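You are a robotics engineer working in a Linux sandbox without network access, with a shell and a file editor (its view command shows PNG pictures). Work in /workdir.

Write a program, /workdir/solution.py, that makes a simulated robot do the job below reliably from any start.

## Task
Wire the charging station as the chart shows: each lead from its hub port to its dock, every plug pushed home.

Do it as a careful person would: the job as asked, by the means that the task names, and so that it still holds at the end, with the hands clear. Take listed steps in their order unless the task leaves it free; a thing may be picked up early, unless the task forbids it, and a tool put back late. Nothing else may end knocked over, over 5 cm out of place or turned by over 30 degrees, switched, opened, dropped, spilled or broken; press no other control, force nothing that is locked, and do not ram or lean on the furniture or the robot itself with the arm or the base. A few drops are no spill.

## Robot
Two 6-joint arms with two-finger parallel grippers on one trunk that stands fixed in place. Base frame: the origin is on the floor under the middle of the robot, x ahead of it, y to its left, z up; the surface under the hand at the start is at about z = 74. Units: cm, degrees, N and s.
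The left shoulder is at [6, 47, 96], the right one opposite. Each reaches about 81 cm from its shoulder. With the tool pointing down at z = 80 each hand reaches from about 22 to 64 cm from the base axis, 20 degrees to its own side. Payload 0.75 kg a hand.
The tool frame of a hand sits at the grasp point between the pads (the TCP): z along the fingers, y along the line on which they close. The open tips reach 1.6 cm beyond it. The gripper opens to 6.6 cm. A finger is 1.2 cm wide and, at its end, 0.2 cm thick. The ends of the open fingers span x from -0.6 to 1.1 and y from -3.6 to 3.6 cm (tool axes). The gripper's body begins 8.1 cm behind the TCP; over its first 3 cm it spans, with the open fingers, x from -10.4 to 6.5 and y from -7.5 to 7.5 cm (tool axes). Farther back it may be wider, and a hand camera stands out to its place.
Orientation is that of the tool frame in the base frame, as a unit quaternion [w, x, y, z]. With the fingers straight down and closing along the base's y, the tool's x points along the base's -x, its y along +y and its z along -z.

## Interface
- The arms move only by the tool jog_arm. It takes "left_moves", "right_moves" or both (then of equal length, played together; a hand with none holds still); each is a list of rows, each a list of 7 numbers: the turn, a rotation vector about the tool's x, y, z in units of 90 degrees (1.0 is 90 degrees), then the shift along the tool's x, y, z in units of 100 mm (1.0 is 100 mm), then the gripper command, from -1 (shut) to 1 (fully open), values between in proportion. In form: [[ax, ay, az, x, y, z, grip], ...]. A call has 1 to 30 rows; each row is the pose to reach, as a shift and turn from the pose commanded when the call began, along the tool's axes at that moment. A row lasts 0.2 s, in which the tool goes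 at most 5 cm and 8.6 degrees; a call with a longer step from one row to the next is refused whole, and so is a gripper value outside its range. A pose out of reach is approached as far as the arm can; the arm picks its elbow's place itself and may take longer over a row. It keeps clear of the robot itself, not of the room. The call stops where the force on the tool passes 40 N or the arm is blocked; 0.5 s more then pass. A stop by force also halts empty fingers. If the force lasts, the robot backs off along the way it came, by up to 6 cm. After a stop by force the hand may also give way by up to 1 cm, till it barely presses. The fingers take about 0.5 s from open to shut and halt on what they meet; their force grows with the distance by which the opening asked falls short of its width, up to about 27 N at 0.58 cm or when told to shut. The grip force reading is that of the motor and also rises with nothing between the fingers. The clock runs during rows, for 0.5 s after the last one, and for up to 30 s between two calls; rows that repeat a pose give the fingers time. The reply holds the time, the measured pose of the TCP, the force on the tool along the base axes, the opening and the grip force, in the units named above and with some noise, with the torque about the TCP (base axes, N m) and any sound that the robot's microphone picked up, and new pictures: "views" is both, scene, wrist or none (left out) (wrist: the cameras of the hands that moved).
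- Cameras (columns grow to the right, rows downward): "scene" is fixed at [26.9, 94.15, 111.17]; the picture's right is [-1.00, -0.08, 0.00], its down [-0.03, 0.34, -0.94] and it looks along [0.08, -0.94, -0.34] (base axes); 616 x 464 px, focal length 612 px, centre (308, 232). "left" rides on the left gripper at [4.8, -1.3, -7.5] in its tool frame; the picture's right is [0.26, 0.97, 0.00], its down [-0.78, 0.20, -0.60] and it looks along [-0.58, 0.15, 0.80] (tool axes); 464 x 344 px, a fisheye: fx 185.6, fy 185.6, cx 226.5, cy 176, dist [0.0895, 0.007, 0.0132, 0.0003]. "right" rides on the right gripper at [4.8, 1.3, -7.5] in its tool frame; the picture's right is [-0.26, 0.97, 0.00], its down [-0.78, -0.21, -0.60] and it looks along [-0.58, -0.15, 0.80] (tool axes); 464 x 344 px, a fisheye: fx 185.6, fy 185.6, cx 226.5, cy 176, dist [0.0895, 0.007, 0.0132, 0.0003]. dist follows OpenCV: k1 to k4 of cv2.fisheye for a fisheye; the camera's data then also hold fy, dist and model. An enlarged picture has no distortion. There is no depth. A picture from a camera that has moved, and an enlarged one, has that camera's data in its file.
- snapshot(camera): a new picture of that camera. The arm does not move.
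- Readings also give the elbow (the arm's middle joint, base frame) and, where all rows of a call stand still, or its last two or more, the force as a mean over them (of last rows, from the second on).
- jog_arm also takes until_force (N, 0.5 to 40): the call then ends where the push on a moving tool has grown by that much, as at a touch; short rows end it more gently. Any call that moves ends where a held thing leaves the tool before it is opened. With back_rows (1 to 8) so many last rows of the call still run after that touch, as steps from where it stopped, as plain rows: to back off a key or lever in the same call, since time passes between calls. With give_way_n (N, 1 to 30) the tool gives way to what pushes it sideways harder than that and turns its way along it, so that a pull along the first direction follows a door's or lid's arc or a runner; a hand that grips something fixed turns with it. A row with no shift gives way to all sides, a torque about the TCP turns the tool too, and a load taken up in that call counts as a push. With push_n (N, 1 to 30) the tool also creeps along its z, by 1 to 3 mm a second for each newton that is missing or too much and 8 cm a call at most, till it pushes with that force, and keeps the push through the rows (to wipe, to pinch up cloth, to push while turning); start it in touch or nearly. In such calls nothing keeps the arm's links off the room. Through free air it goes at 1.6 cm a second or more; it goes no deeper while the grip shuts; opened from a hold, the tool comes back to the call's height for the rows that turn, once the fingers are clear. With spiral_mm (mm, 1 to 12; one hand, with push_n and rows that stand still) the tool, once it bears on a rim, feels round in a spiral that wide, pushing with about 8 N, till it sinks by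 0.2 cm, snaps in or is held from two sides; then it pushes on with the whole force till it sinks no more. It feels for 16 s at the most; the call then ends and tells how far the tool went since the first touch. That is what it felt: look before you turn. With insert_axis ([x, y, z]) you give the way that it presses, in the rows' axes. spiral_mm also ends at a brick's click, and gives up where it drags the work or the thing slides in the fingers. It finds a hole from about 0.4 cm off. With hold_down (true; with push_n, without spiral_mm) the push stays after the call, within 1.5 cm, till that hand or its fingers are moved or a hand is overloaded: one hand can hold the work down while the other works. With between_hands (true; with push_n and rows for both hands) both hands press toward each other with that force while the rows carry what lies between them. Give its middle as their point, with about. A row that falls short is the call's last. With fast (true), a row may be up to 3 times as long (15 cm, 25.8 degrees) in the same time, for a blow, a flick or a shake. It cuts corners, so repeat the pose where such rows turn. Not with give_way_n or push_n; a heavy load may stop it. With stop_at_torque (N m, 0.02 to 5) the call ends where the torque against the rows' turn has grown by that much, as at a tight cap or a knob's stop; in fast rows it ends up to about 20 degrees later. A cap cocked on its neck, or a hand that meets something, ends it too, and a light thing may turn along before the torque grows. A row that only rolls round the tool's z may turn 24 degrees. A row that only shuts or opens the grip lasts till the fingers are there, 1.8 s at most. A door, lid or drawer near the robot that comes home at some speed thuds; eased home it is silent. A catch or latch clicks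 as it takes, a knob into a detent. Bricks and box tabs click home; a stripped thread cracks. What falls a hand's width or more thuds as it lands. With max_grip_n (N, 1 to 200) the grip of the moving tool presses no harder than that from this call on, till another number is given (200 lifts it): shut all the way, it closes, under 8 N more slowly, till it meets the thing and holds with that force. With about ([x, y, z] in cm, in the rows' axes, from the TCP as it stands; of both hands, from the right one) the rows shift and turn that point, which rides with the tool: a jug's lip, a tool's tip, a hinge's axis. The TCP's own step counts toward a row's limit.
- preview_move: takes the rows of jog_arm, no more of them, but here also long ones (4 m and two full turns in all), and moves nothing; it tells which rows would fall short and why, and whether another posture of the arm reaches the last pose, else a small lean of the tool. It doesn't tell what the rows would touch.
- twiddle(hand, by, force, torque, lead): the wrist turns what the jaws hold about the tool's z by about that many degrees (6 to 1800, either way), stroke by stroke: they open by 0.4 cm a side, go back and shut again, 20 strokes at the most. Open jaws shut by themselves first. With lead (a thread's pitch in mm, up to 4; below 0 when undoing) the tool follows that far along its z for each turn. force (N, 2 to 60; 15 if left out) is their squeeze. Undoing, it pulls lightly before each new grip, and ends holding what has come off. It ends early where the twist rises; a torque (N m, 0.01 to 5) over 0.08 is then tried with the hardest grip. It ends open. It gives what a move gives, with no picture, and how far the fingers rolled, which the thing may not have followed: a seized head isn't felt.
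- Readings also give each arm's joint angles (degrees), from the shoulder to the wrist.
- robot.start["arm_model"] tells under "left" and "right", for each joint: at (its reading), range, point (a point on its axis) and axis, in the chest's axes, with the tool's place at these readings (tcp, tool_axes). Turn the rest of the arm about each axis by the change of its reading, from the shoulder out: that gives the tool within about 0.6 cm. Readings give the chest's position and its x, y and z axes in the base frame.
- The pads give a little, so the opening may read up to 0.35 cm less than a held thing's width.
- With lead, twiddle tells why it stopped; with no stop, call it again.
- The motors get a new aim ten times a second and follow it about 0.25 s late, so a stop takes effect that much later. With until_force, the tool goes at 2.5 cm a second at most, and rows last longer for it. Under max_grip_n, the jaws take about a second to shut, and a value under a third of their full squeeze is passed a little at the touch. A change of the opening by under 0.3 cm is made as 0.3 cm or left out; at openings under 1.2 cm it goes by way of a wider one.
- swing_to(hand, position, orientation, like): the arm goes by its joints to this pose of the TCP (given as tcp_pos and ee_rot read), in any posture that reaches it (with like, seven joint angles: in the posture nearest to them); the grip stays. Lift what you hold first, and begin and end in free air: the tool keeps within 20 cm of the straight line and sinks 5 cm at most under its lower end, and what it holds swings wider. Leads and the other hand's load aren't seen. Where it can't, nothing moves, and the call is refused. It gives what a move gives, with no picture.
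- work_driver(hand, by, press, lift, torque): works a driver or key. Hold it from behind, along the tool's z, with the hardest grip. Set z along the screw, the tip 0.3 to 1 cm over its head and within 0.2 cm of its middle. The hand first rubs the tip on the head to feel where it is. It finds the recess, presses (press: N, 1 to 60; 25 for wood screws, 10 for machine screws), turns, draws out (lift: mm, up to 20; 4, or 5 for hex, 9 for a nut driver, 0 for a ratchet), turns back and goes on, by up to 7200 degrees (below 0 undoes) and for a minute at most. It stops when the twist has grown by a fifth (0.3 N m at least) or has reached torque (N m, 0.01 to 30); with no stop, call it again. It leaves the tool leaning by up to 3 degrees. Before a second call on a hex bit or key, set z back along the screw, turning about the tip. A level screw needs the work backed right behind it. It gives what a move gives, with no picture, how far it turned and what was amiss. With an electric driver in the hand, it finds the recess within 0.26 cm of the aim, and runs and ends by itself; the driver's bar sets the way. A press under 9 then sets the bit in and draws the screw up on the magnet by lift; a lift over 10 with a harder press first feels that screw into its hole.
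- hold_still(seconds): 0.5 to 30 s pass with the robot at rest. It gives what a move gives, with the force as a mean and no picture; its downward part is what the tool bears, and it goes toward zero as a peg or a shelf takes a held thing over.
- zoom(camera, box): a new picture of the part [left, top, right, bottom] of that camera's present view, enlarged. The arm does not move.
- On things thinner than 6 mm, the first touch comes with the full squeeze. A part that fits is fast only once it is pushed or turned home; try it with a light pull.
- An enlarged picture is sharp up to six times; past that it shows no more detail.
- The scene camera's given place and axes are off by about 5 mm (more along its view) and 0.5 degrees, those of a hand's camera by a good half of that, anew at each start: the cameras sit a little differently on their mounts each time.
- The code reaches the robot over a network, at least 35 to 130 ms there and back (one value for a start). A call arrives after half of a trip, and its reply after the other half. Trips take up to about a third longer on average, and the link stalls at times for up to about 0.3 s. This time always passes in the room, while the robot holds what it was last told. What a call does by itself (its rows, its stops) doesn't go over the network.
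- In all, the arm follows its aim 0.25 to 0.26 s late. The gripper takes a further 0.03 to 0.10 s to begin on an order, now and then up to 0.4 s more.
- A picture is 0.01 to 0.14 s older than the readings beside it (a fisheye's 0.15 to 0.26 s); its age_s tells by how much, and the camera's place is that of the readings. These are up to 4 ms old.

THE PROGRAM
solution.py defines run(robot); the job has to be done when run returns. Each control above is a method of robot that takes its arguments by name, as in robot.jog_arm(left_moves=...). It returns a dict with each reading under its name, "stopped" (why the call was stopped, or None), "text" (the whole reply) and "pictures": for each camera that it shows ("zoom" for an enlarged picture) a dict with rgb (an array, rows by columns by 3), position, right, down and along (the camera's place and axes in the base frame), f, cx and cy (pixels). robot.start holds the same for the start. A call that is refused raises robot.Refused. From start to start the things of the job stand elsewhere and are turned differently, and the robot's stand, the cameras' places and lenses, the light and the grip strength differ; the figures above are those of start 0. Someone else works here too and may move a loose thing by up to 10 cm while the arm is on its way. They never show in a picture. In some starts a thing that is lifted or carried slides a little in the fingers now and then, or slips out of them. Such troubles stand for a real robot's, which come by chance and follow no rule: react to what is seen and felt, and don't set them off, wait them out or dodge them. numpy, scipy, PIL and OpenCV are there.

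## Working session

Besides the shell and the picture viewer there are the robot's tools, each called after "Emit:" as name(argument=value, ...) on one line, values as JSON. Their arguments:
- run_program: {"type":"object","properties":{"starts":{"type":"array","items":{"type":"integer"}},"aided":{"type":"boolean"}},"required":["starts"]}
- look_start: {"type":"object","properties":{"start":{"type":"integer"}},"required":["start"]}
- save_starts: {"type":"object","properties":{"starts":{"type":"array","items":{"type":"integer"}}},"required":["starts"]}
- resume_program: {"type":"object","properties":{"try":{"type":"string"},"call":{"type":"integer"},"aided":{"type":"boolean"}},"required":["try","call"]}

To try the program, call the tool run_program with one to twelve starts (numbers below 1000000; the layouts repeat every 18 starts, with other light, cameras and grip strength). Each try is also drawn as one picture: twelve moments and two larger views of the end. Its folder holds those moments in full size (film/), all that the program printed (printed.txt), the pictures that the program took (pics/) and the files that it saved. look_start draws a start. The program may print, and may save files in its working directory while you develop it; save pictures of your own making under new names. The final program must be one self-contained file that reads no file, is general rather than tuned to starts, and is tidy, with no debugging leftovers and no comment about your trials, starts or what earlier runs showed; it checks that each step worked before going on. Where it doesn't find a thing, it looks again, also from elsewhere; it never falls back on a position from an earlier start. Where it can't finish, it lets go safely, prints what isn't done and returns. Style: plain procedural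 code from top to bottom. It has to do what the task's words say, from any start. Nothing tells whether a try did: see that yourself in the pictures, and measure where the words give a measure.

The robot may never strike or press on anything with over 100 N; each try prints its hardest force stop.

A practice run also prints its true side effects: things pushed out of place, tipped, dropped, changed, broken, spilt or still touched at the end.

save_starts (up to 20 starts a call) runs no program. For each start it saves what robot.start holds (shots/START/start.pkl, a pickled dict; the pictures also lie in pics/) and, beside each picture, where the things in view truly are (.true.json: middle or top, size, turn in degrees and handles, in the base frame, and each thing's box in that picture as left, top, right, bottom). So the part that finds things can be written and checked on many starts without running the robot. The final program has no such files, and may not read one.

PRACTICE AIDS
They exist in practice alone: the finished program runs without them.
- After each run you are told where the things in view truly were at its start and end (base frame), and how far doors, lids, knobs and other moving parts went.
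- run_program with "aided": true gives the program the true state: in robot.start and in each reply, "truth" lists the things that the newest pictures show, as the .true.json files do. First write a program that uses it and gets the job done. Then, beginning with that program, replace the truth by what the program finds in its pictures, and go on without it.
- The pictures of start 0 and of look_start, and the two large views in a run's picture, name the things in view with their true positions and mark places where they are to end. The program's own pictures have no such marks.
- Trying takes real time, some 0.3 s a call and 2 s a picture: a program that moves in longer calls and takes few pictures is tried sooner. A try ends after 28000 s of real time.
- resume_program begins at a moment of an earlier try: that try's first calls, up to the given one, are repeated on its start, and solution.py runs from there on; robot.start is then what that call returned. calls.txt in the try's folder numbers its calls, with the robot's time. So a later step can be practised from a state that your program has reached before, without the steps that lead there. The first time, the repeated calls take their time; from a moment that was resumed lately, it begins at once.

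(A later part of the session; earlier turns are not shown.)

```bash
cd /workdir && cat src/p2.py src/p4.py
```

```text
# ---------------------------------------------------------------- fitting edge models

def chain(points, facing, dark=0):
    """Edges through these points, each as start, end, the way its face looks, and whether
    the dark side is known (1 or -1 for the side)."""
    return [[*a, *b, *facing, dark] for a, b in zip(points, points[1:])]


def port_edges(kind, y=0.0):
    w, h = PORT[kind]
    if kind == 'barrel':
        rim = [(1.023 * w * np.cos(a), 1.023 * h * np.sin(a)) for a in np.linspace(0, 2 * np.pi, 13)]
    else:
        rim = [(-w, -h), (w, -h), (w, h), (-w, h), (-w, -h)]
    return chain([(0, y + a, b) for a, b in rim], (-1, 0, 0), -1)


def box_edges(kind):
    """The hub (kind 'wide') or a dock, seen from the middle of its ports, with x into the box."""
    front = (-1, 0, 0)
    if kind == 'wide':
        edges = chain([(0.09, -8.44, -2.23), (0.09, 8.44, -2.23)], front)
        edges += chain([(0.09, -8.8, -1.93), (0.09, -8.8, 1.62), (0.09, 8.8, 1.62), (0.09, 8.8, -1.93)], front)
        edges += chain([(6.59, -8.44, 1.57), (6.59, 8.44, 1.57)], UP)
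        for y in (-8.94, 8.94):
            edges += chain([(0.6, y, 1.57), (6.1, y, 1.57)], UP)
        for y in HUB_PORTS:
            edges += port_edges(kind, y)
        return np.array(edges)
    edges = chain([(0.15, -4.2, -2.5), (0.15, 4.2, -2.5)], front)
    edges += chain([(0.07, -4.5, 0.91), (0.07, 4.5, 0.91)], front)
    edges += chain([(x, y, 1.76) for x, y in [(0.07, -4.5), (0.07, 4.5), (6.64, 4.5), (6.64, -4.5), (0.07, -4.5)]], UP)
    for y in (-4.48, 4.48):
        edges += chain([(0.12, y, -2.3), (0.07, y, 1.76)], front)
    return np.array(edges + port_edges(kind))


def visible_pieces(pic, edges, p, R):
    """Cut the edges that face the camera into pieces of some 14 pixels: starts, ends, dark sides."""
    eye = (pic.at - p) @ R
    pieces = []
    for edge in edges:
        a, b, facing = edge[:3], edge[3:6], edge[6:9]
        if unit(eye - (a + b) / 2) @ facing > 0.15:
            length = max(np.linalg.norm(project(pic, p + R @ a) - project(pic, p + R @ b)), 6)
            cuts = np.linspace(1.5 / length, 1 - 1.5 / length, int(np.clip(round(length / 14), 1, 60)) + 1)
            pieces += [[*(a + (b - a) * s), *(a + (b - a) * t), edge[9]] for s, t in zip(cuts, cuts[1:])]
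    pieces = np.reshape(pieces, (-1, 7))
    return pieces[:, :3], pieces[:, 3:6], pieces[:, 6]


def find_steps(pic, a, b, dark, reach):
    """Look across each piece for a step in colour: its pixel, the way across, and its strength."""
    normal = unit((b - a) @ [[0, 1], [-1, 0]])
    offsets = np.arange(-reach - 3, reach + 3.01, 0.5)
    along = a[:, None] + (b - a)[:, None] * ((np.arange(8) + 0.5) / 8)[:, None]
    grid = along[:, :, None] + normal[:, None, None] * offsets[:, None]
    profile = sample(pic.raw, grid.reshape(-1, len(offsets), 2)).reshape(len(a), 8, -1, 3).mean(1)
    slope = 2 * gaussian_filter1d(profile, 1.6 if reach < 5 else 2.4, axis=1, order=1)[:, 5:-5]
    offsets, known = offsets[5:-5], dark[:, None] != 0
    size = np.where(known, np.maximum(slope.sum(2) * dark[:, None] / 3 ** 0.5, 0), np.linalg.norm(slope, axis=2))
    peak = (size >= np.roll(size, 1, 1)) & (size >= np.roll(size, -1, 1))
    merit = np.where(known, size, np.minimum(size, 10)) * np.exp(-0.5 * (offsets / reach) ** 2) * peak
    k = merit.argmax(1).clip(1, len(offsets) - 2)
    before, top, after = (size[np.arange(len(a)), k + d] for d in (-1, 0, 1))
    shift = offsets[k] + 0.25 * np.clip((before - after) / np.minimum(before - 2 * top + after, -1e-6), -1, 1)
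    pixels = (a + b) / 2 + normal * shift[:, None]
    inside = ((pixels > 5) & (pixels < np.array(pic.raw.shape[1::-1]) - 6)).all(1)
    return pixels, normal, top * inside


def fit_edges(pic, edges, p0, R0, reaches, doubt=(3, 3, 3, 2, 2, 2), unseen=1.0):
    """Fit an edge model to a picture, from a guess that is good to about doubt (three turns, three shifts).
    Gives its pose and the share of its edges that were found, in which hidden ones weigh unseen."""
    def pose(x):
        return p0 + x[3:], from_rotvec(x[:3]) @ R0

    def misfit(x):
        p, R = pose(x)
        return ((project(pic, p + (a + b) / 2 @ R.T) - pixels) * normal).sum(1) * weight

    def cost(x):
        return np.r_[robust(misfit(x) * 5 / reach), x / doubt]

    x = np.zeros(6)
    for reach in reaches:
        p, R = pose(x)
        a, b, dark = visible_pieces(pic, edges, p, R)
        if len(a) < 6:
            return p0, R0, 0.0
        pixels, normal, strength = find_steps(pic, project(pic, p + a @ R.T), project(pic, p + b @ R.T), dark, reach)
        seen = sample(pic.hidden, pixels[None], 1)[0] == 0
        weight = np.clip((strength - 0.5) / 2, 0, 1) * np.where(dark != 0, 1.5, 1) * seen
        x = least_squares(cost, x, x_scale=[3, 3, 3, 1, 1, 1], max_nfev=25).x
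    found = (np.abs(misfit(x)) < weight) * np.minimum(weight, 1)
    draw_edges(pic, edges, *pose(x), pixels, found)  #D
    return *pose(x), np.average(found, weights=(1 + 3 * np.abs(dark)) * np.where(seen, 1, unseen))


def calibrate_camera(hand):
    """Find where the camera sits from where the open fingertips appear."""
    R = true_axes(hand)
    pic = close_view(hand, 180, hand.pos + 1.2 * R[:, 2])
    pic.hidden[:] = 0
    edges = [edge for side in (-1, 1) for edge in chain(on_finger(FINGERTIP, hand.gap, side), -UP, side)]
    p, _, score = fit_edges(pic, np.array(edges), hand.pos, R, (30, 20, 12, 6, 3), doubt=[0.02] * 3 + [0.6] * 3)
    shift = R.T @ (hand.pos - p)
    note('mount', hand.side, (hand.mount + shift).round(2), round(score, 2))  #D
    if score < 0.6 or np.linalg.norm(shift) > 1.2:
        return False
    hand.mount += shift
    return True


# ---------------------------------------------------------------- hub and docks

def edge_maps(pic):
    """For each of twelve directions, how near each pixel is to an edge that runs across it."""
    smooth = cv2.GaussianBlur(pic.raw, (0, 0), 1.2)
    gx, gy = cv2.Sobel(smooth, -1, 1, 0) / 8, cv2.Sobel(smooth, -1, 0, 1) / 8
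    xx, yy, xy = (gx * gx).sum(2), (gy * gy).sum(2), (gx * gy).sum(2)
    strength = np.clip((np.sqrt(xx + yy) - 0.7) / 2, 0, 1) * (1 - pic.hidden)
    angle = np.arctan2(2 * xy, xx - yy)
    disc = cv2.getStructuringElement(cv2.MORPH_ELLIPSE, (7, 7))
    maps = [strength * np.clip(4 * np.cos(angle - k * np.pi / 6) - 3, 0, 1) for k in range(12)]
    return np.array([cv2.GaussianBlur(cv2.dilate(cv2.GaussianBlur(m, (0, 0), 1.2), disc), (0, 0), 1.5) for m in maps])


def find_port(pic, p, R, kind, radius):
    """The clearest port-shaped patch on a box's face within radius of p, and how clear it is."""
    steps = np.arange(-int((radius + 1.2) * 30), int((radius + 1.2) * 30) + 1) / 30
    y, z = np.meshgrid(steps, steps)
    pixels = project(pic, p + y[..., None] * R[:, 1] + z[..., None] * R[:, 2])
    face = sample(cv2.GaussianBlur(pic.raw, (0, 0), 0.7), pixels)
    seen = (sample(pic.hidden, pixels, 1) == 0).astype(np.float32)
    a, b = np.meshgrid(np.arange(-33, 34) / 30, np.arange(-33, 34) / 30)
    w, h = PORT[kind]
    outside = np.hypot(a, b) - w if kind == 'barrel' else np.maximum(np.abs(a) - w, np.abs(b) - h)

    def statistics(region):
        kernel = region.astype(np.float32) / region.sum()
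        share = cv2.filter2D(seen, -1, kernel) + 1e-6
        mean = cv2.filter2D(face * seen[..., None], -1, kernel) / share[..., None]
        square = cv2.filter2D((face ** 2).sum(2) * seen, -1, kernel) / share
        return mean, np.maximum(square - (mean ** 2).sum(2), 0), share

    hole, hole_spread, hole_share = statistics(outside < -0.03)
    rim, rim_spread, rim_share = statistics((outside > 0.06) & (outside < 0.3))
    clear = np.linalg.norm(rim - hole, axis=2) / np.sqrt(rim_spread + 0.3 * hole_spread + 9)
    clear *= (hole_share > 0.6) & (rim_share > 0.5) & (np.hypot(y, z) < radius)
    best = np.unravel_index(clear.argmax(), clear.shape)
    return p + y[best] * R[:, 1] + z[best] * R[:, 2], clear[best]


def fit_box(pic, kind, p, R):
    """Fit a box from a rough guess. A shadow may draw a dock off, so it is fitted again from where its port shows."""
    fits = [fit_edges(pic, box_edges(kind), p, R, (10, 6, 3, 2))]
    if kind != 'wide':
        p, R, _ = fits[0]
        fits.append(fit_edges(pic, box_edges(kind), find_port(pic, p, R, kind, 0.6)[0], R, (3, 2)))
    return max(fits, key=lambda fit: fit[2])


def find_boxes(pic, kind, centre, half_depth, half_width, most):
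    """Try a box's edges at all places round centre; gives the best fits as (score, position, axes)."""
    maps, edges = edge_maps(pic), box_edges(kind)
    places = centre + np.stack(np.meshgrid(np.arange(-half_depth, half_depth, 0.3), np.arange(-half_width, half_width, 0.3),
                                           [-1.0, 0.0, 1.0]), -1).reshape(-1, 3)
    guesses = []
    for heading in (-10, -5, 0, 5, 10):
        R = turn('z', heading)
        a, b, dark = visible_pieces(pic, edges, centre, R)
        run = project(pic, centre + b @ R.T) - project(pic, centre + a @ R.T)
        way = np.round(np.arctan2(run[:, 1], run[:, 0]) * 12 / np.pi + 6).astype(int) % 12
        pixels = np.round(project(pic, places[:, None] + (a + b) / 2 @ R.T)).astype(int)
        inside = pixels.clip(0, np.array(maps.shape[:0:-1]) - 1)
        hits = maps[way, inside[..., 1], inside[..., 0]] * (inside == pixels).all(2)
        scores = np.average(hits, axis=1, weights=1 + 3 * np.abs(dark))
        guesses += [(scores[k], places[k], R) for k in np.argsort(-scores)[:300]]
    seeds = []
    for _, p, R in sorted(guesses, key=lambda guess: -guess[0]):
        near = [np.linalg.norm(p - q) for q, _ in seeds]
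        if len(seeds) < most and min(near, default=9) > 0.7 and sum(d < 3 for d in near) < 3:
            seeds.append((p, R))
    fits = [fit_box(pic, kind, p, R) for p, R in seeds]
    upright = [(score, p, R) for p, R, score in fits if R[2, 2] > 0.97 and abs(p[2] - centre[2]) < 3]
    return sorted(upright, key=lambda fit: -fit[0])


def straighten(hand, p, R, axes):
    """A box was seen at p and R but truly has these axes: correct the hand's lean, and give p anew."""
    fix = axes @ R.T
    hand.lean = hand.read.T @ fix @ true_axes(hand)
    return hand.pos + fix @ (p - hand.pos)


def port_clearness(pic, p, R, kind):
    return min(find_port(pic, p + y * R[:, 1], R, kind, 0.15)[1] for y in (HUB_PORTS if kind == 'wide' else [0]))


def dock_label(pic, p, R):
    """The strip of a dock's top that bears its name, seen square on."""
    y, x = np.meshgrid(np.linspace(4.2, -4.2, 196), np.linspace(2.6, 0.4, 52))
    return sample(pic.rgb, project(pic, p + np.stack([x, y, np.full_like(x, 1.76)], -1) @ R.T))


# ---------------------------------------------------------------- the chart

def chart_bars(pic, row_x):
    """For each colour the longest bar behind the row, as the rays to its left and its right end."""
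    bars = {}
    for colour, mask in pic.lead.items():
        count, labels = cv2.connectedComponents(mask.astype(np.uint8))
        longest = 20
        for k in range(1, count):
            pixels = np.argwhere(labels == k)[:, ::-1]
            if len(pixels) < 25:
                continue
            middle = pixels.mean(0)
            way = np.linalg.eigh(np.cov(pixels.T))[1][:, 1]
            along, across = (pixels - middle) @ way, (pixels - middle) @ [-way[1], way[0]]
            ray = rays(pic, middle)
            behind = pic.at[0] + ray[0] * (TABLE - pic.at[2]) / min(ray[2], -0.01) > row_x + 10
            if behind and np.ptp(along) > max(longest, 4 * np.ptp(across)):
                longest = np.ptp(along)
                ends = rays(pic, middle + np.outer([along.min(), along.max()], way))
                bars[colour] = ends[np.argsort(-np.arctan2(ends[:, 1], ends[:, 0]))]
    return bars


def chart_rows(pic, bars):
    """For each colour the hub port that its bar starts from, counted from 0, and the label that it leads to."""
    ends = np.array(list(bars.values()))
    ranks = np.argsort(np.argsort(-ends[..., 2], axis=0), axis=0)
    sheet = np.stack([np.tile([0.0, 1.0], (len(bars), 1)), ranks], -1).reshape(-1, 2)
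    pixels = project(pic, pic.at + ends).reshape(-1, 2)
    warp = cv2.findHomography(sheet, pixels)[0]
    if warp is None or np.abs(cv2.perspectiveTransform(sheet[None], warp)[0] - pixels).max() > 6:
        return None
    rows = {}
    for colour, (port, line) in zip(bars, ranks):
        grid = np.stack(np.meshgrid(np.linspace(0.97, 1.76, 234), line + np.linspace(-0.34, 0.34, 78)), -1)
        label = cv2.perspectiveTransform(grid, warp)
        if label.min() < 0 or label.max() > len(pic.rgb):
            return None
        rows[colour] = port, sample(pic.rgb, label)
    return rows


def likeness(on_chart, on_dock):
    """How well a dock's name matches a label on the chart, up to 1."""
    label, name = (cv2.GaussianBlur(patch.mean(2), (0, 0), 1.5) for patch in (on_chart, on_dock))
    return max(cv2.matchTemplate(label, cv2.resize(name, None, fx=scale, fy=scale), cv2.TM_CCOEFF_NORMED).max()
               for scale in np.arange(0.88, 1.13, 0.03))


# ---------------------------------------------------------------- reach

def grip_for(kind, pitch, back=1.6):
    """A plug's pose in the tool frame, held that far behind its front with the tips level with its underside."""
    R = tool_axes(pitch)
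    above = BODY[kind][2] / 2 - 0.5 * abs(np.sin(np.radians(pitch)))
    return FINGERTIP[2:4].mean(0) + R.T @ [back, 0, above], R.T


def tool_for(p, R, grip):
    axes = R @ grip[1].T
    return p - axes @ grip[0], axes


def room_at(hand, p, R, grip, lean=None):
    """The arm's leeway when it holds a plug at this pose, and just above it."""
    tool, axes = tool_for(p, R, grip)
    axes = axes @ (hand.lean if lean is None else lean).T
    return min(leeway(hand, tool, axes), leeway(hand, tool + 8 * UP, axes))


def best_pitch(room, liked=30, pitches=range(5, 50, 5)):
    """The pitch nearest to the liked one at which room(pitch) is ample, and that room."""
    return max(((pitch, room(pitch)) for pitch in pitches), key=lambda o: min(o[1], 6) - 0.04 * abs(o[0] - liked))


def rise(hand, height):
    if hand.pos[2] < height - 1:
        p, R = np.r_[hand.pos[:2], height], true_axes(hand)
        go(hand, p, R, step=2.5)


def park(hand):
    """Bring the open hand to its own side, high up, from where it overlooks the leads."""
    if np.linalg.norm(hand.pos - hand.perch) > 3:
        rise(hand, TABLE + 9)
        hand.opening, hand.lean = FULL_GAP, hand.usual_lean
        go(hand, hand.perch, tool_axes(-5))
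        anchor(hand)


def make_way(hands, worker):
    for hand in hands:
        if hand is not worker:
            park(hand)


def nearer(hands, y):
    return min(hands, key=lambda hand: abs(hand.shoulder[1] - y))


# ---------------------------------------------------------------- survey of the station

def look_down_on(hand, spot, offset, size):
    """Look at a place on the row from in front and above, or from as near to there as the arm gets."""
    for pull in range(25):
        shift = pull * unit((hand.shoulder - spot) * [1, 1, 0])
        pitch, room = best_pitch(lambda pitch: min(leeway(hand, spot + shift + at, tool_axes(pitch) @ hand.lean.T)
                                                   for at in (offset, [-3, 0, 0])))
        if room > 1:
            break
    go(hand, spot + shift + offset, tool_axes(pitch), rest=2)
    return close_view(hand, size, spot + [1.5, 0, 0])


def study(hands, hand, box, kinds):
    """Look at a box from near by, and note its place and the hand's lean there. Tells if it is a box."""
    make_way(hands, hand)
    hub = kinds == ['wide']
    for offset in ([-3, 0, 11], [-6, 2 * hand.sign, 12]):
        pic = look_down_on(hand, box.p, offset, 210 if hub else 160)
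        fits = [(score, port_clearness(pic, p, R, kind), kind, p, R) for kind in kinds
                for score, p, R in find_boxes(pic, kind, box.p, 3.5, 7 if hub else 3.5, 10 if hub else 4)]
        if fits:
            score, clear, kind, p, R = max(fits, key=lambda fit: fit[0] + 0.05 * min(fit[1], 8))
            fit_edges(pic, box_edges(kind), p, R, (2,)); show(pic, 'study')  #D
            note('study', hand.side, kind, p.round(2), rotvec(R).round(1), round(score, 2), round(clear, 1))  #D
            if score > 0.62 and clear > 3:
                box.kind, box.label = kind, dock_label(pic, p, R)
                box.p = box.at[hand.side] = straighten(hand, p, R, np.eye(3))
                box.lean[hand.side] = hand.lean
                return True
    return False


def new_box(p):
    return SimpleNamespace(p=np.r_[p[:2], TABLE + PORT_HEIGHT], at={}, lean={})


def find_hub(hands):
    for x, y in [(x, y) for x in (52, 44, 60) for y in (6, -8, 20, -22)]:
        hand, spot = nearer(hands, y), np.array([x, y, TABLE + PORT_HEIGHT])
        make_way(hands, hand)
        pic = look_down_on(hand, spot, [-7, 0, 17], 230)
        fits = find_boxes(pic, 'wide', spot, 10, 13, 8)
        show(pic, 'hub')  #D
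        if fits and fits[0][0] > 0.45:
            hub = new_box(fits[0][1])
            if study(hands, hand, hub, ['wide']):
                return hub
    raise Setback('the hub was not found')


def find_docks(hands, hub):
    """Walk along the row on both sides of the hub, and again in other steps while docks are missing."""
    docks = []
    for first_step, stride in ((20, 15), (16, 10)):
        for way in (1, -1):
            y = hub.p[1] + way * first_step
            while abs(y) < 62 and len(docks) < len(HUB_PORTS):
                hand, spot = nearer(hands, y), np.r_[hub.p[0], y, TABLE + PORT_HEIGHT]
                make_way(hands, hand)
                pic = look_down_on(hand, spot, [-5, 0, 15], 190)
                fits = find_boxes(pic, 'barrel', spot, 5, 9, 8)
                show(pic, 'walk')  #D
                y += way * stride
                for score, p, _ in sorted(fits, key=lambda fit: way * fit[1][1] // 8 - fit[0]):
                    free = abs(p[1] - hub.p[1]) > 12 and all(abs(p[1] - dock.p[1]) > 8 for dock in docks)
                    if score > 0.55 and free:
                        dock = new_box(p)
                        if study(hands, nearer(hands, p[1]), dock, ['slim', 'barrel']):
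                            docks.append(dock)
                            y = dock.p[1] + way * stride
    if len(docks) < len(HUB_PORTS):
        raise Setback('not all docks were found')
    return docks


def read_chart(hands, hub, docks):
    """For each lead's colour the number of its hub port, from 0, and its dock."""
    for y, pitch in ((8, 55), (-4, 55), (20, 50), (-18, 50), (6, 65), (6, 42)):
        hand = nearer(hands, y)
        make_way(hands, hand)
        rise(hand, TABLE + 18)
        go(hand, [hub.p[0] - 10, y, TABLE + 30], tool_axes(pitch), rest=2)
        middle = np.array([hub.p[0] + 23, y, TABLE + 13])
        for size in (250, 200):
            pic = close_view(hand, size, middle)
            bars = chart_bars(pic, hub.p[0])
            rows = chart_rows(pic, bars) if len(bars) == len(HUE) else None
            show(pic, 'chart')  #D
            if rows:
                scores = np.array([[likeness(label, dock.label) for dock in docks] for _, label in rows.values()])
                lines, chosen = linear_sum_assignment(-scores)
                note('chart', [(c, int(rows[c][0]), round(docks[k].p[1])) for c, k in zip(rows, chosen)], scores[lines, chosen].round(2))  #D
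                if np.sort(scores[lines, chosen])[1] > 0.72:
                    return {colour: (rows[colour][0], docks[k]) for colour, k in zip(rows, chosen)}
            if bars:
                middle = pic.at + np.mean([right for _, right in bars.values()], 0)
    raise Setback('the chart could not be read')


def plan_jobs(hands, hub, docks, wiring):
    """One job for each plug: where its port is for each hand, and which hands may serve it."""
    boxes = [hub] + docks
    places = np.array([box.p for box in boxes])
    axes = turn('z', -np.degrees(np.arctan(np.polyfit(places[:, 1], places[:, 0], 1)[0])))
    note('row heading', heading_of(axes).round(1))  #D
    jobs = []
    for colour, (number, dock) in sorted(wiring.items(), key=lambda item: item[1][0]):
        ends = []
        for box, across, name in ((hub, HUB_PORTS[number], f'hub port {number + 1}'), (dock, 0.0, 'its dock')):
            ports = {hand.side: box.at.get(hand.side, box.p) + across * axes[:, 1] for hand in hands}
            leans = {hand.side: box.lean.get(hand.side, hand.usual_lean) for hand in hands}
            levers = {hand.side: abs(ports[hand.side][1] - hand.shoulder[1]) for hand in hands}
            able = [hand for hand in hands if levers[hand.side] <= max(min(levers.values()), 48)]
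            edges = box_edges(box.kind) - np.r_[0, across, 0, 0, across, 0, 0, 0, 0, 0]
            ends.append(SimpleNamespace(name=f'the {colour} lead in {name}', colour=colour, kind=box.kind, axes=axes,
                                        edges=edges, port=ports, lean=leans, lever=levers, hands=able, boxes=boxes, jobs=jobs,
                                        p=box.p + across * axes[:, 1], home=False, user=None, tries=0, spots=[],
                                        relays=None, laid_at=[], picked_at=[], turn=None))
        ends[0].mate, ends[1].mate = ends[1], ends[0]
        jobs += ends
    return jobs
```

```bash
cd /workdir && sed -n 1,400p src/p5.py
```

```text
# ---------------------------------------------------------------- where a plug can be taken

def axes_to_take(plug):
    """A plug's axes without their roll, and without their tilt unless it clearly stands nose down."""
    tilt = np.degrees(np.arcsin(-plug.R[2, 0]))
    return turn('ZY', [heading_of(plug.R), tilt if tilt > 15 else 0])


def lying_at(plug):
    R = axes_to_take(plug)
    return np.r_[plug.p[:2], TABLE + 0.5 - R[2, 0]], R


def room_at_port(hand, job, grip):
    return room_at(hand, job.port[hand.side], job.axes, grip, job.lean[hand.side])


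def direct_route(job, p, R):
    """A hand and pitch that can take a plug from this pose to its port, if there are any."""
    routes = []
    for hand in job.hands:
        def room(pitch):
            grip = grip_for(job.kind, pitch)
            return min(room_at(hand, p, R, grip), room_at_port(hand, job, grip) + 1)

        pitch, spare = best_pitch(room)
        if spare > 2:
            routes.append(SimpleNamespace(hand=hand, pitch=pitch, direct=True, merit=min(spare, 6) - job.lever[hand.side] / 4))
    return max(routes, key=lambda route: route.merit, default=None)


def best_place(hand, job, grip, places, spare):
    """The cheapest of these (cost, place) at which the hand can lay a plug down."""
    return next(((cost, place) for cost, place in places if room_at(hand, place, job.axes, grip) > spare), None)


def table_route(hands, job, p, R, places):
    """A hand and pitch that can take a plug from this pose to one of these places on the table."""
    routes = []
    for hand, pitch in product(hands, range(-25, 50, 10)):
        grip = grip_for(job.kind, pitch)
        spare = room_at(hand, p, R, grip)
        choice = best_place(hand, job, grip, places, 3) if spare > 0 else None
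        if choice:
            merit = min(spare, 6) - 10 * choice[0] - 0.04 * abs(pitch - 25)
            routes.append(SimpleNamespace(hand=hand, pitch=pitch, direct=False, merit=merit))
    return max(routes, key=lambda route: route.merit, default=None)


def clutter(pic, mask, p, R, along, across):
    """The share of a patch, given round a plug's pose, that is covered by a mask."""
    a, b = (v.reshape(1, -1, 1) for v in np.meshgrid(along, across))
    return sample(mask, project(pic, p + a * R[:, 0] + b * R[:, 1])).mean()


def other_leads(pic, colour):
    return np.any([mask for other, mask in pic.lead.items() if other != colour], 0)


def rate_places(views, job, places, start):
    """Add to the cost of each (cost, place) what speaks against laying a plug there: other leads, its lead's
    other plug, having been laid there before, and the way. Gives them cheapest first."""
    shunned = [spot.p for spot in job.spots if np.linalg.norm(spot.p - start) > 4]
    rated = []
    for cost, place in places:
        if not job.mate.home or np.linalg.norm(place - job.mate.p) < 32:
            pic = min(views, key=lambda pic: np.linalg.norm(pic.at - place))
            others = other_leads(pic, job.colour)
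            cost += (8 * clutter(pic, others, place, job.axes, np.arange(-5, 2, 0.25), np.arange(-3, 3.1, 0.25))
                     + 3 * clutter(pic, others, place, job.axes, np.arange(-8, 3, 0.25), np.arange(-5, 5.1, 0.25))
                     + sum(np.exp(-(np.linalg.norm(p - place) / 6) ** 2) for p in shunned)
                     + sum(np.exp(-(np.linalg.norm(p - place) / 3) ** 2) for p in job.laid_at)
                     + job.mate.home * np.exp(-((place[1] - job.mate.p[1]) / 3.5) ** 2))
            rated.append((cost + 0.01 * np.linalg.norm(place - start), place))
    return sorted(rated, key=lambda choice: choice[0])


def table_places(jobs):
    """Places on the table in front of the row, up to a little beyond its ends."""
    ports = np.array([job.p for job in jobs])
    return [np.array([ports[:, 0].mean() - back, y, TABLE + 0.5]) for back in (6, 9, 12, 15)
            for y in np.arange(ports[:, 1].min() - 15, ports[:, 1].max() + 16, 2.5)]


def in_loop(job, p, margin):
    """Whether the job's lead, once it is in both its ports, would lie on or round this place."""
    low, high = sorted([job.p[1], job.mate.p[1]])
    return low - margin < p[1] < high + margin and p[0] > job.p[0] - 20 - margin


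def relay_places(jobs, views, job, plug):
    """Places from which one hand can take the plug to its port, best even if its cable swings it round when it is let go."""
    if job.relays is None:
        swings = [([0, shift, 0], job.axes @ turn('z', angle)) for shift, angle in ((1.5, 45), (1, 25), (-1, -25), (-1.5, -45))]
        job.relays = [(0.35 * sum(not direct_route(job, place + shift, R) for shift, R in swings), place)
                      for place in table_places(jobs) if abs(place[1] - job.p[1]) < 32 and direct_route(job, place, job.axes)]
    return rate_places(views, job, job.relays, plug.p)


def obstructs(job, other, p, margin):
    """Whether the other job's plug, lying at p, is in the way of the job's lead. A dock end is so from farther off
    if it lies near the row, as its hub end would later drag it in under the job's plug."""
    if other.kind != 'wide' and p[0] > job.p[0] - 4 - margin:
        margin += 20
    return in_loop(job, p, margin)


def aside_places(jobs, views, job, plug):
    """Places that are not in the way of the leads that are laid before this one."""
    earlier = [other for other in jobs if other.turn < job.turn]
    return rate_places(views, job, [(0, place) for place in table_places(jobs)
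                                    if not any(obstructs(other, job, place, 7.5) for other in earlier)], plug.p)


def route_to_port(hands, jobs, views, job, plug):
    """Straight to the port if one hand can do that, or else to a place from where one can."""
    route = None if plug.on_edge else direct_route(job, *lying_at(plug))
    return route or table_route(hands, job, *lying_at(plug), relay_places(jobs, views, job, plug))


def route_aside(hands, jobs, views, job, plug):
    return table_route(hands, job, *lying_at(plug), aside_places(jobs, views, job, plug))


# ---------------------------------------------------------------- finding plugs

def leads_of(jobs):
    """The jobs in pairs: the hub end and the dock end of each lead."""
    return [(job, job.mate) for job in jobs if job.kind == 'wide']


def note_plugs(jobs, views):
    """Give each job what looks like the loose plugs of its lead, the likeliest for its own first."""
    for lead in leads_of(jobs):
        seated = [job.p - [1.4, 0, 0] for job in lead if job.home]
        spots = []
        for pic in views if len(seated) < 2 else []:
            low, high = (lead[0].p[0] - 30, pic.at[1] - 38), (lead[0].p[0] + 8, pic.at[1] + 38)
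            spots += [spot for spot in spot_plugs(pic, lead[0], low, high, TABLE + 0.5)
                      if all(np.linalg.norm(np.cross(unit(spot.middle - pic.at), p - pic.at)) > 3 for p in seated)]
        spots = distinct(spots, 3.5)
        for job in lead:
            job.spots = sorted(spots, key=lambda spot: spot.match[job.mate.kind] - spot.match[job.kind] - 2 * min(spot.score, 0.68))
        if spots: note('spots', lead[0].colour, [(g.middle[:2].round().tolist(), round(heading_of(g.R)), [round(float(v), 2) for v in g.match.values()]) for g in lead[0].spots])  #D
    for pic in views: show(pic, 'leads')  #D


def look_over(hands, jobs):
    """Park both hands and note the loose plugs that they see. Gives their pictures."""
    make_way(hands, None)
    views = [wide_view(hand) for hand in hands]
    note_plugs(jobs, views)
    return views


def identify(pic, wanted, near, radius):
    """The plug of a wanted job that lies within radius of near; its outline tells which it is.
    Most plugs lie flat, but one may lie on its edge or stand nose down."""
    job, doubt = wanted[0], np.array([6, 8, 15, 1, 1, 0.8])
    found = []
    for spot in spot_plugs(pic, job, near - radius, near + radius, near[2])[:3]:
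        fits = []
        for on_edge, tilt in ((False, 0), (True, 0), (False, 25), (False, 50)):
            if all(fit.share < 0.8 for fit in fits):
                R = spot.R @ turn('y', tilt)
                p = spot.middle + unit(pic.at - spot.middle) * tilt / 25 + 1.4 * R[:, 0]
                for end in (job, job.mate):
                    shape = end.kind + ' on edge' * on_edge
                    if shape in BODY:
                        fits.append(fit_plug(pic, job.colour, shape, p, R, doubt * (1 + tilt / 25), pic.finger[1] | pic.finger[-1]))
                        fits[-1].job, fits[-1].on_edge = end, on_edge
        note('   fits', round(float(spot.score), 2), [(f.shape, round(f.length, 1), round(f.share, 2)) for f in fits], [(f.p.round(2), Rotation.from_matrix(f.R).as_euler('ZYX', degrees=True).round()) for f in fits if f.length == max(g.length for g in fits)][0])  #D
        best = max(fits, key=lambda fit: fit.length - 1.5 * fit.on_edge)
        redraw(pic, job.colour, best)  #D
        if best.length > 3.5 and any(best.job is end for end in wanted):
            found.append(best)
    return min(found, key=lambda plug: np.linalg.norm(middle_of(plug) - near) - 0.5 * plug.length, default=None)


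def middle_of(plug):
    return plug.p - 1.4 * plug.R[:, 0]


def examine(hands, wanted, spot, router):
    """Look at a spot from near by. If a wanted plug lies there, gives it, as seen by the hand
    that is to take it, and its route."""
    plug, looker = SimpleNamespace(p=spot.p, R=spot.R, job=wanted[0], on_edge=False), None
    for _ in range(3):
        route = router(plug.job, plug)
        if route is None:
            return None
        if route.hand is looker:
            break
        looker = route.hand
        make_way(hands, looker)
        rise(looker, TABLE + 8)
        looker.opening, looker.lean = FULL_GAP, looker.usual_lean
        p, R = lying_at(plug)
        if not reach_for_view(looker, *tool_for(p + 8 * UP, R, grip_for(plug.job.kind, route.pitch))):
            return None
        pic = close_view(looker, 190, p - 1.4 * R[:, 0])
        plug = identify(pic, wanted, p - 1.4 * R[:, 0], 6)
        show(pic, 'plug')  #D
        if plug is None:
            return None
    return plug, route


def find_plug(hands, jobs, job, router):
    """Examine the spots that may be the job's plug; if none is, look over the table from other places."""
    middle = np.mean([other.p for other in jobs], 0)
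    for back, y, pitch in ((None, 0, 0), (17, 0, -10), (8, 42, 10), (8, -42, 10), (18, 28, -10), (18, -28, -10), (4, 15, 25), (4, -15, 25)):
        if back:
            hand = nearer(hands, middle[1] + y)
            make_way(hands, hand)
            rise(hand, TABLE + 9)
            if not reach_for_view(hand, [middle[0] - back, middle[1] + y, TABLE + 20], tool_axes(pitch)):
                continue
            note_plugs(jobs, [wide_view(hand)])
        for spot in job.spots[:2]:
            found = examine(hands, [job], spot, router)
            if found:
                return found
    raise Setback('the plug was not found within reach')


# ---------------------------------------------------------------- picking up and putting down

def box_clearance(hand, job, p, R, opening):
    """How far the fingers, opened that wide at this pose, stay from the hub and the docks."""
    points = p + np.vstack([on_finger(FINGER_POINTS, opening, side) for side in (-1, 1)]) @ R.T
    gaps = []
    for box in job.boxes:
        x, y, z = ((points - box.at.get(hand.side, box.p)) @ job.axes).T
        gaps.append(np.max([-x, x - 6.7, np.abs(y) - (9 if box.kind == 'wide' else 4.5), z - 1.8], 0).min())
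    return min(gaps)


def hemmed_in(pic, plug):
    """Whether another lead runs close along a plug, or over it."""
    length, width, height = BODY[plug.shape]
    others = other_leads(pic, plug.job.colour)
    beside = max(np.mean([clutter(pic, others, plug.p, plug.R, [along], side * (width / 2 + np.arange(-0.3, 0.7, 0.05))) > 0.1
                          for along in np.arange(-length, 0, 0.2)]) for side in (-1, 1))
    over = clutter(pic, others, plug.p + 0.3 * UP, plug.R, np.arange(-length - 2.5, -0.3, 0.05), [0])
    if any(job.home and np.linalg.norm(job.p - [3, 0, 2] - middle_of(plug)) < 6 for job in plug.job.jobs):
        over = max(over, *(clutter(pic, others, plug.p + z * UP, plug.R, np.arange(-length - 1, 0.8, 0.05), [0]) for z in (1.1, 1.9)))
    note('   hemmed', round(beside, 2), round(over, 2))  #D
    return beside > 0.7 or over > 0.04


def rate_hold(pic, cables, p, R, shape):
    """A hold on a thing at p, with the room on either side chosen so that the fingers meet the least of these cables."""
    _, width, height = BODY[shape]

    def crowding(side, room):
        across = side * np.arange(width / 2 + 0.1, width / 2 + room + 0.45, 0.1)
        met = sum(weight * clutter(pic, cables, p + z * UP, R, np.linspace(-0.9, 0.8, 9), across)
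                  for z, weight in ((0.25 - height / 2, 1), (0.25 + height / 2, 0.3)))
        return met * (room + 0.35) - 0.02 * room

    left, right = (min((0.25, 0.45, 0.8), key=partial(crowding, side)) for side in (1, -1))
    return SimpleNamespace(p=p + (left - right) / 2 * R[:, 1], R=R, shape=shape, opening=width + left + right,
                           cost=crowding(1, left) + crowding(-1, right))


def hold_on_body(pic, plug, pitch, backs=(1.1, 1.4, 1.7, 2.0, 2.3)):
    """The best hold on a plug at one of these distances behind its front."""
    length, width, height = BODY[plug.shape]
    cables = pic.lead[plug.job.colour].astype(np.uint8)
    block = np.array(list(product((0.2, -length - 0.2), (-0.5 * width - 0.15, 0.5 * width + 0.15), (-0.6 * height, 0.6 * height))))
    neck = np.array(list(product([-length - 2], (-0.45, 0.45), (-0.45, 0.45))))
    cv2.fillConvexPoly(cables, cv2.convexHull(project(pic, plug.p + np.vstack([block, neck]) @ plug.R.T).astype(np.int32)), 0)
    cables |= other_leads(pic, plug.job.colour)
    R, holds = axes_to_take(plug), []
    for back in backs:
        hold = rate_hold(pic, cables, plug.p - back * R[:, 0], R, plug.shape)
        hold.back, hold.pitch = back, pitch
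        holds.append(hold)
    return min(holds, key=lambda hold: hold.cost + 0.03 * abs(hold.back - 1.7))


def trace_cable(pic, plug):
    """Poses along the cable behind a plug, a centimetre apart."""
    likely = pic.lead[plug.job.colour] + 0.5 * other_leads(pic, plug.job.colour)
    p, R = plug.p - 3.8 * plug.R[:, 0], turn('z', heading_of(plug.R))
    poses = []
    for _ in range(8):
        R = R @ turn('z', max(range(-24, 25, 3), key=lambda bend: clutter(
            pic, likely, p, R @ turn('z', bend), np.arange(-2.5, 0, 0.2), (-0.2, 0, 0.2)) - 0.002 * abs(bend)))
        p = p - R[:, 0]
        poses.append((p, R))
    return poses


def hold_on_cable(hand, pic, plug, pitch):
    """The best hold on a plug's cable, if there is one: in reach, clear of the boxes and of other leads,
    and behind any that lie over it."""
    own, others = pic.lead[plug.job.colour], other_leads(pic, plug.job.colour)
    holds = []
    for back, (p, R) in enumerate(trace_cable(pic, plug), 5):
        seen, covered = (clutter(pic, mask, p, R, np.arange(-0.5, 0.5, 0.1), [0]) for mask in (own, others))
        if covered > 0.25:
            for hold in holds:
                hold.cost += 0.3
        hold = rate_hold(pic, others, np.r_[p[:2], TABLE + 0.25], R, 'cable')
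        hold.back = back
        hold.pitch, room = best_pitch(lambda pitch: room_at(hand, hold.p, R, grip_for('cable', pitch, 0)),
                                      pitch - 3 * (back - 1.6), range(-25, 50, 5))
        clearance = box_clearance(hand, plug.job, *tool_for(hold.p, R, grip_for('cable', hold.pitch, 0)), hold.opening)
        note('      cable', back, p.round(1), round(heading_of(R)), round(seen, 2), round(covered, 2), round(hold.cost, 2), hold.opening, hold.pitch, round(room, 1), round(clearance, 1))  #D
        mark(pic, p)  #D
        if seen > 0.8 and room > 0 and clearance > 0.7:
            holds.append(hold)
    return min(holds, key=lambda hold: hold.cost + 0.01 * hold.back, default=None)


def look_closely(hand, plug, pitch, back=1.6, height=2.8, size=130):
    """Hover over a lead that far behind its plug's front. Gives the plug as seen from there, and the picture."""
    for _ in range(3):
        p, R = tool_for(plug.p, axes_to_take(plug), grip_for(plug.shape, pitch, back))
        go(hand, p + height * UP, R, step=2.5, rest=2)
        pic = close_view(hand, size, plug.p - back * plug.R[:, 0])
        guess, plug = plug, identify(pic, [plug.job], middle_of(plug), 4)
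        show(pic, 'near')  #D
        if plug is None:
            raise Setback('the plug is no longer where it was seen')
        if np.linalg.norm(plug.p - guess.p) < 1.2 and angle_between(plug.R, guess.R) < 15:
            break
    return plug, pic


def close_on(hand, hold):
    """Lower the fingers round a hold and shut them, gently at first, and a little higher if their tips stick on the table.
    If their gap shows that they have caught more or less than that, they open and rise again. Tells whether they hold it."""
    _, width, height = BODY[hold.shape]
    p, R = tool_for(hold.p, hold.R, grip_for(hold.shape, hold.pitch, 0))
    hand.opening = hold.opening
    go(hand, p + 1.6 * UP, R, step=0.5)
    lower(hand, p, R)
    set_fingers(hand, 0, GENTLE_GRIP)
    note('   grip', hold.shape, hold.back, round(hold.opening - width, 2), round(hold.cost, 2), 'down', (hand.pos - p).round(2), hand.force, 'gap', round(hand.gap - width, 2), hand.squeeze, _LOG['t'])  #D
    if hand.gap > width + 0.1 and hand.force[2] > 4:
        relax(hand)
        go(hand, np.r_[p[:2], hand.pos[2] + 0.05], R)
        set_fingers(hand, 0, GENTLE_GRIP)
        note('   grip', hold.shape, 'True', (hand.pos - p).round(2), hand.force, 'gap', round(hand.gap - width, 2), hand.squeeze, _LOG['t'])  #D
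    if min(width, height) - 0.3 < hand.gap < width + 0.12:
        set_fingers(hand, 0)
        check_hold(hand)
        return True
    set_fingers(hand, hold.opening)
    go(hand, p + 3 * UP, R, step=1)
    return False


def grip_in(plug, hold):
    """The plug's pose in the tool frame that is to be expected of a hold."""
    tilt = np.degrees(np.arcsin(hold.R[2, 0]) - np.arcsin(plug.R[2, 0]))
    p, R = grip_for(plug.shape, hold.pitch, hold.back)
    return p, R if hold.shape == 'cable' else R @ turn('y', tilt)


def take_by_body(hand, plug, pitch, fussy):
    hand.opening = BODY[plug.shape][1] + 2.2
    clearance = box_clearance(hand, plug.job, *tool_for(*lying_at(plug), grip_for(plug.shape, pitch)), hand.opening)
    note('   clearance', round(clearance, 1), fussy)  #D
    if clearance < 0.7:
        return None
    plug, pic = look_closely(hand, plug, pitch)
    hold = hold_on_body(pic, plug, pitch)
    if fussy and hemmed_in(pic, plug):
        return None
    return (plug, hold) if close_on(hand, hold) else None


def take_by_cable(hand, plug, pitch):
    hand.opening = FULL_GAP
    rise(hand, TABLE + 8)
    hover, _ = best_pitch(lambda pitch: room_at(hand, plug.p + 3 * UP, axes_to_take(plug), grip_for(plug.shape, pitch, 5)),
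                          pitch, range(-25, 50, 5))
    plug, pic = look_closely(hand, plug, hover, back=5, height=6, size=230)
    hold = hold_on_cable(hand, pic, plug, pitch)
    if hold is None:
        return None
    mark(pic, hold.p, 9); show(pic, 'near')  #D
    hand.opening = hold.opening
    go(hand, *tool_for(hold.p + 4 * UP, hold.R, grip_for('cable', hold.pitch, 0)), step=2)
    return (plug, hold) if close_on(hand, hold) else None


def take_hold(hand, plug, pitch):
    """Grip a plug by its body if that lies free. If not, or if that has failed here twice, try its cable first.
    Gives the plug as last seen, and the hold."""
    failures = sum(np.linalg.norm(p - plug.p) < 1.5 for p in plug.job.picked_at)
    plug.job.picked_at.append(plug.p)
    taken = (failures % 3 < 2 and take_by_body(hand, plug, pitch, fussy=True)
             or take_by_cable(hand, plug, pitch) or take_by_body(hand, plug, pitch, fussy=False))
    if not taken:
        raise Setback('the lead did not come between the fingers by itself')
```

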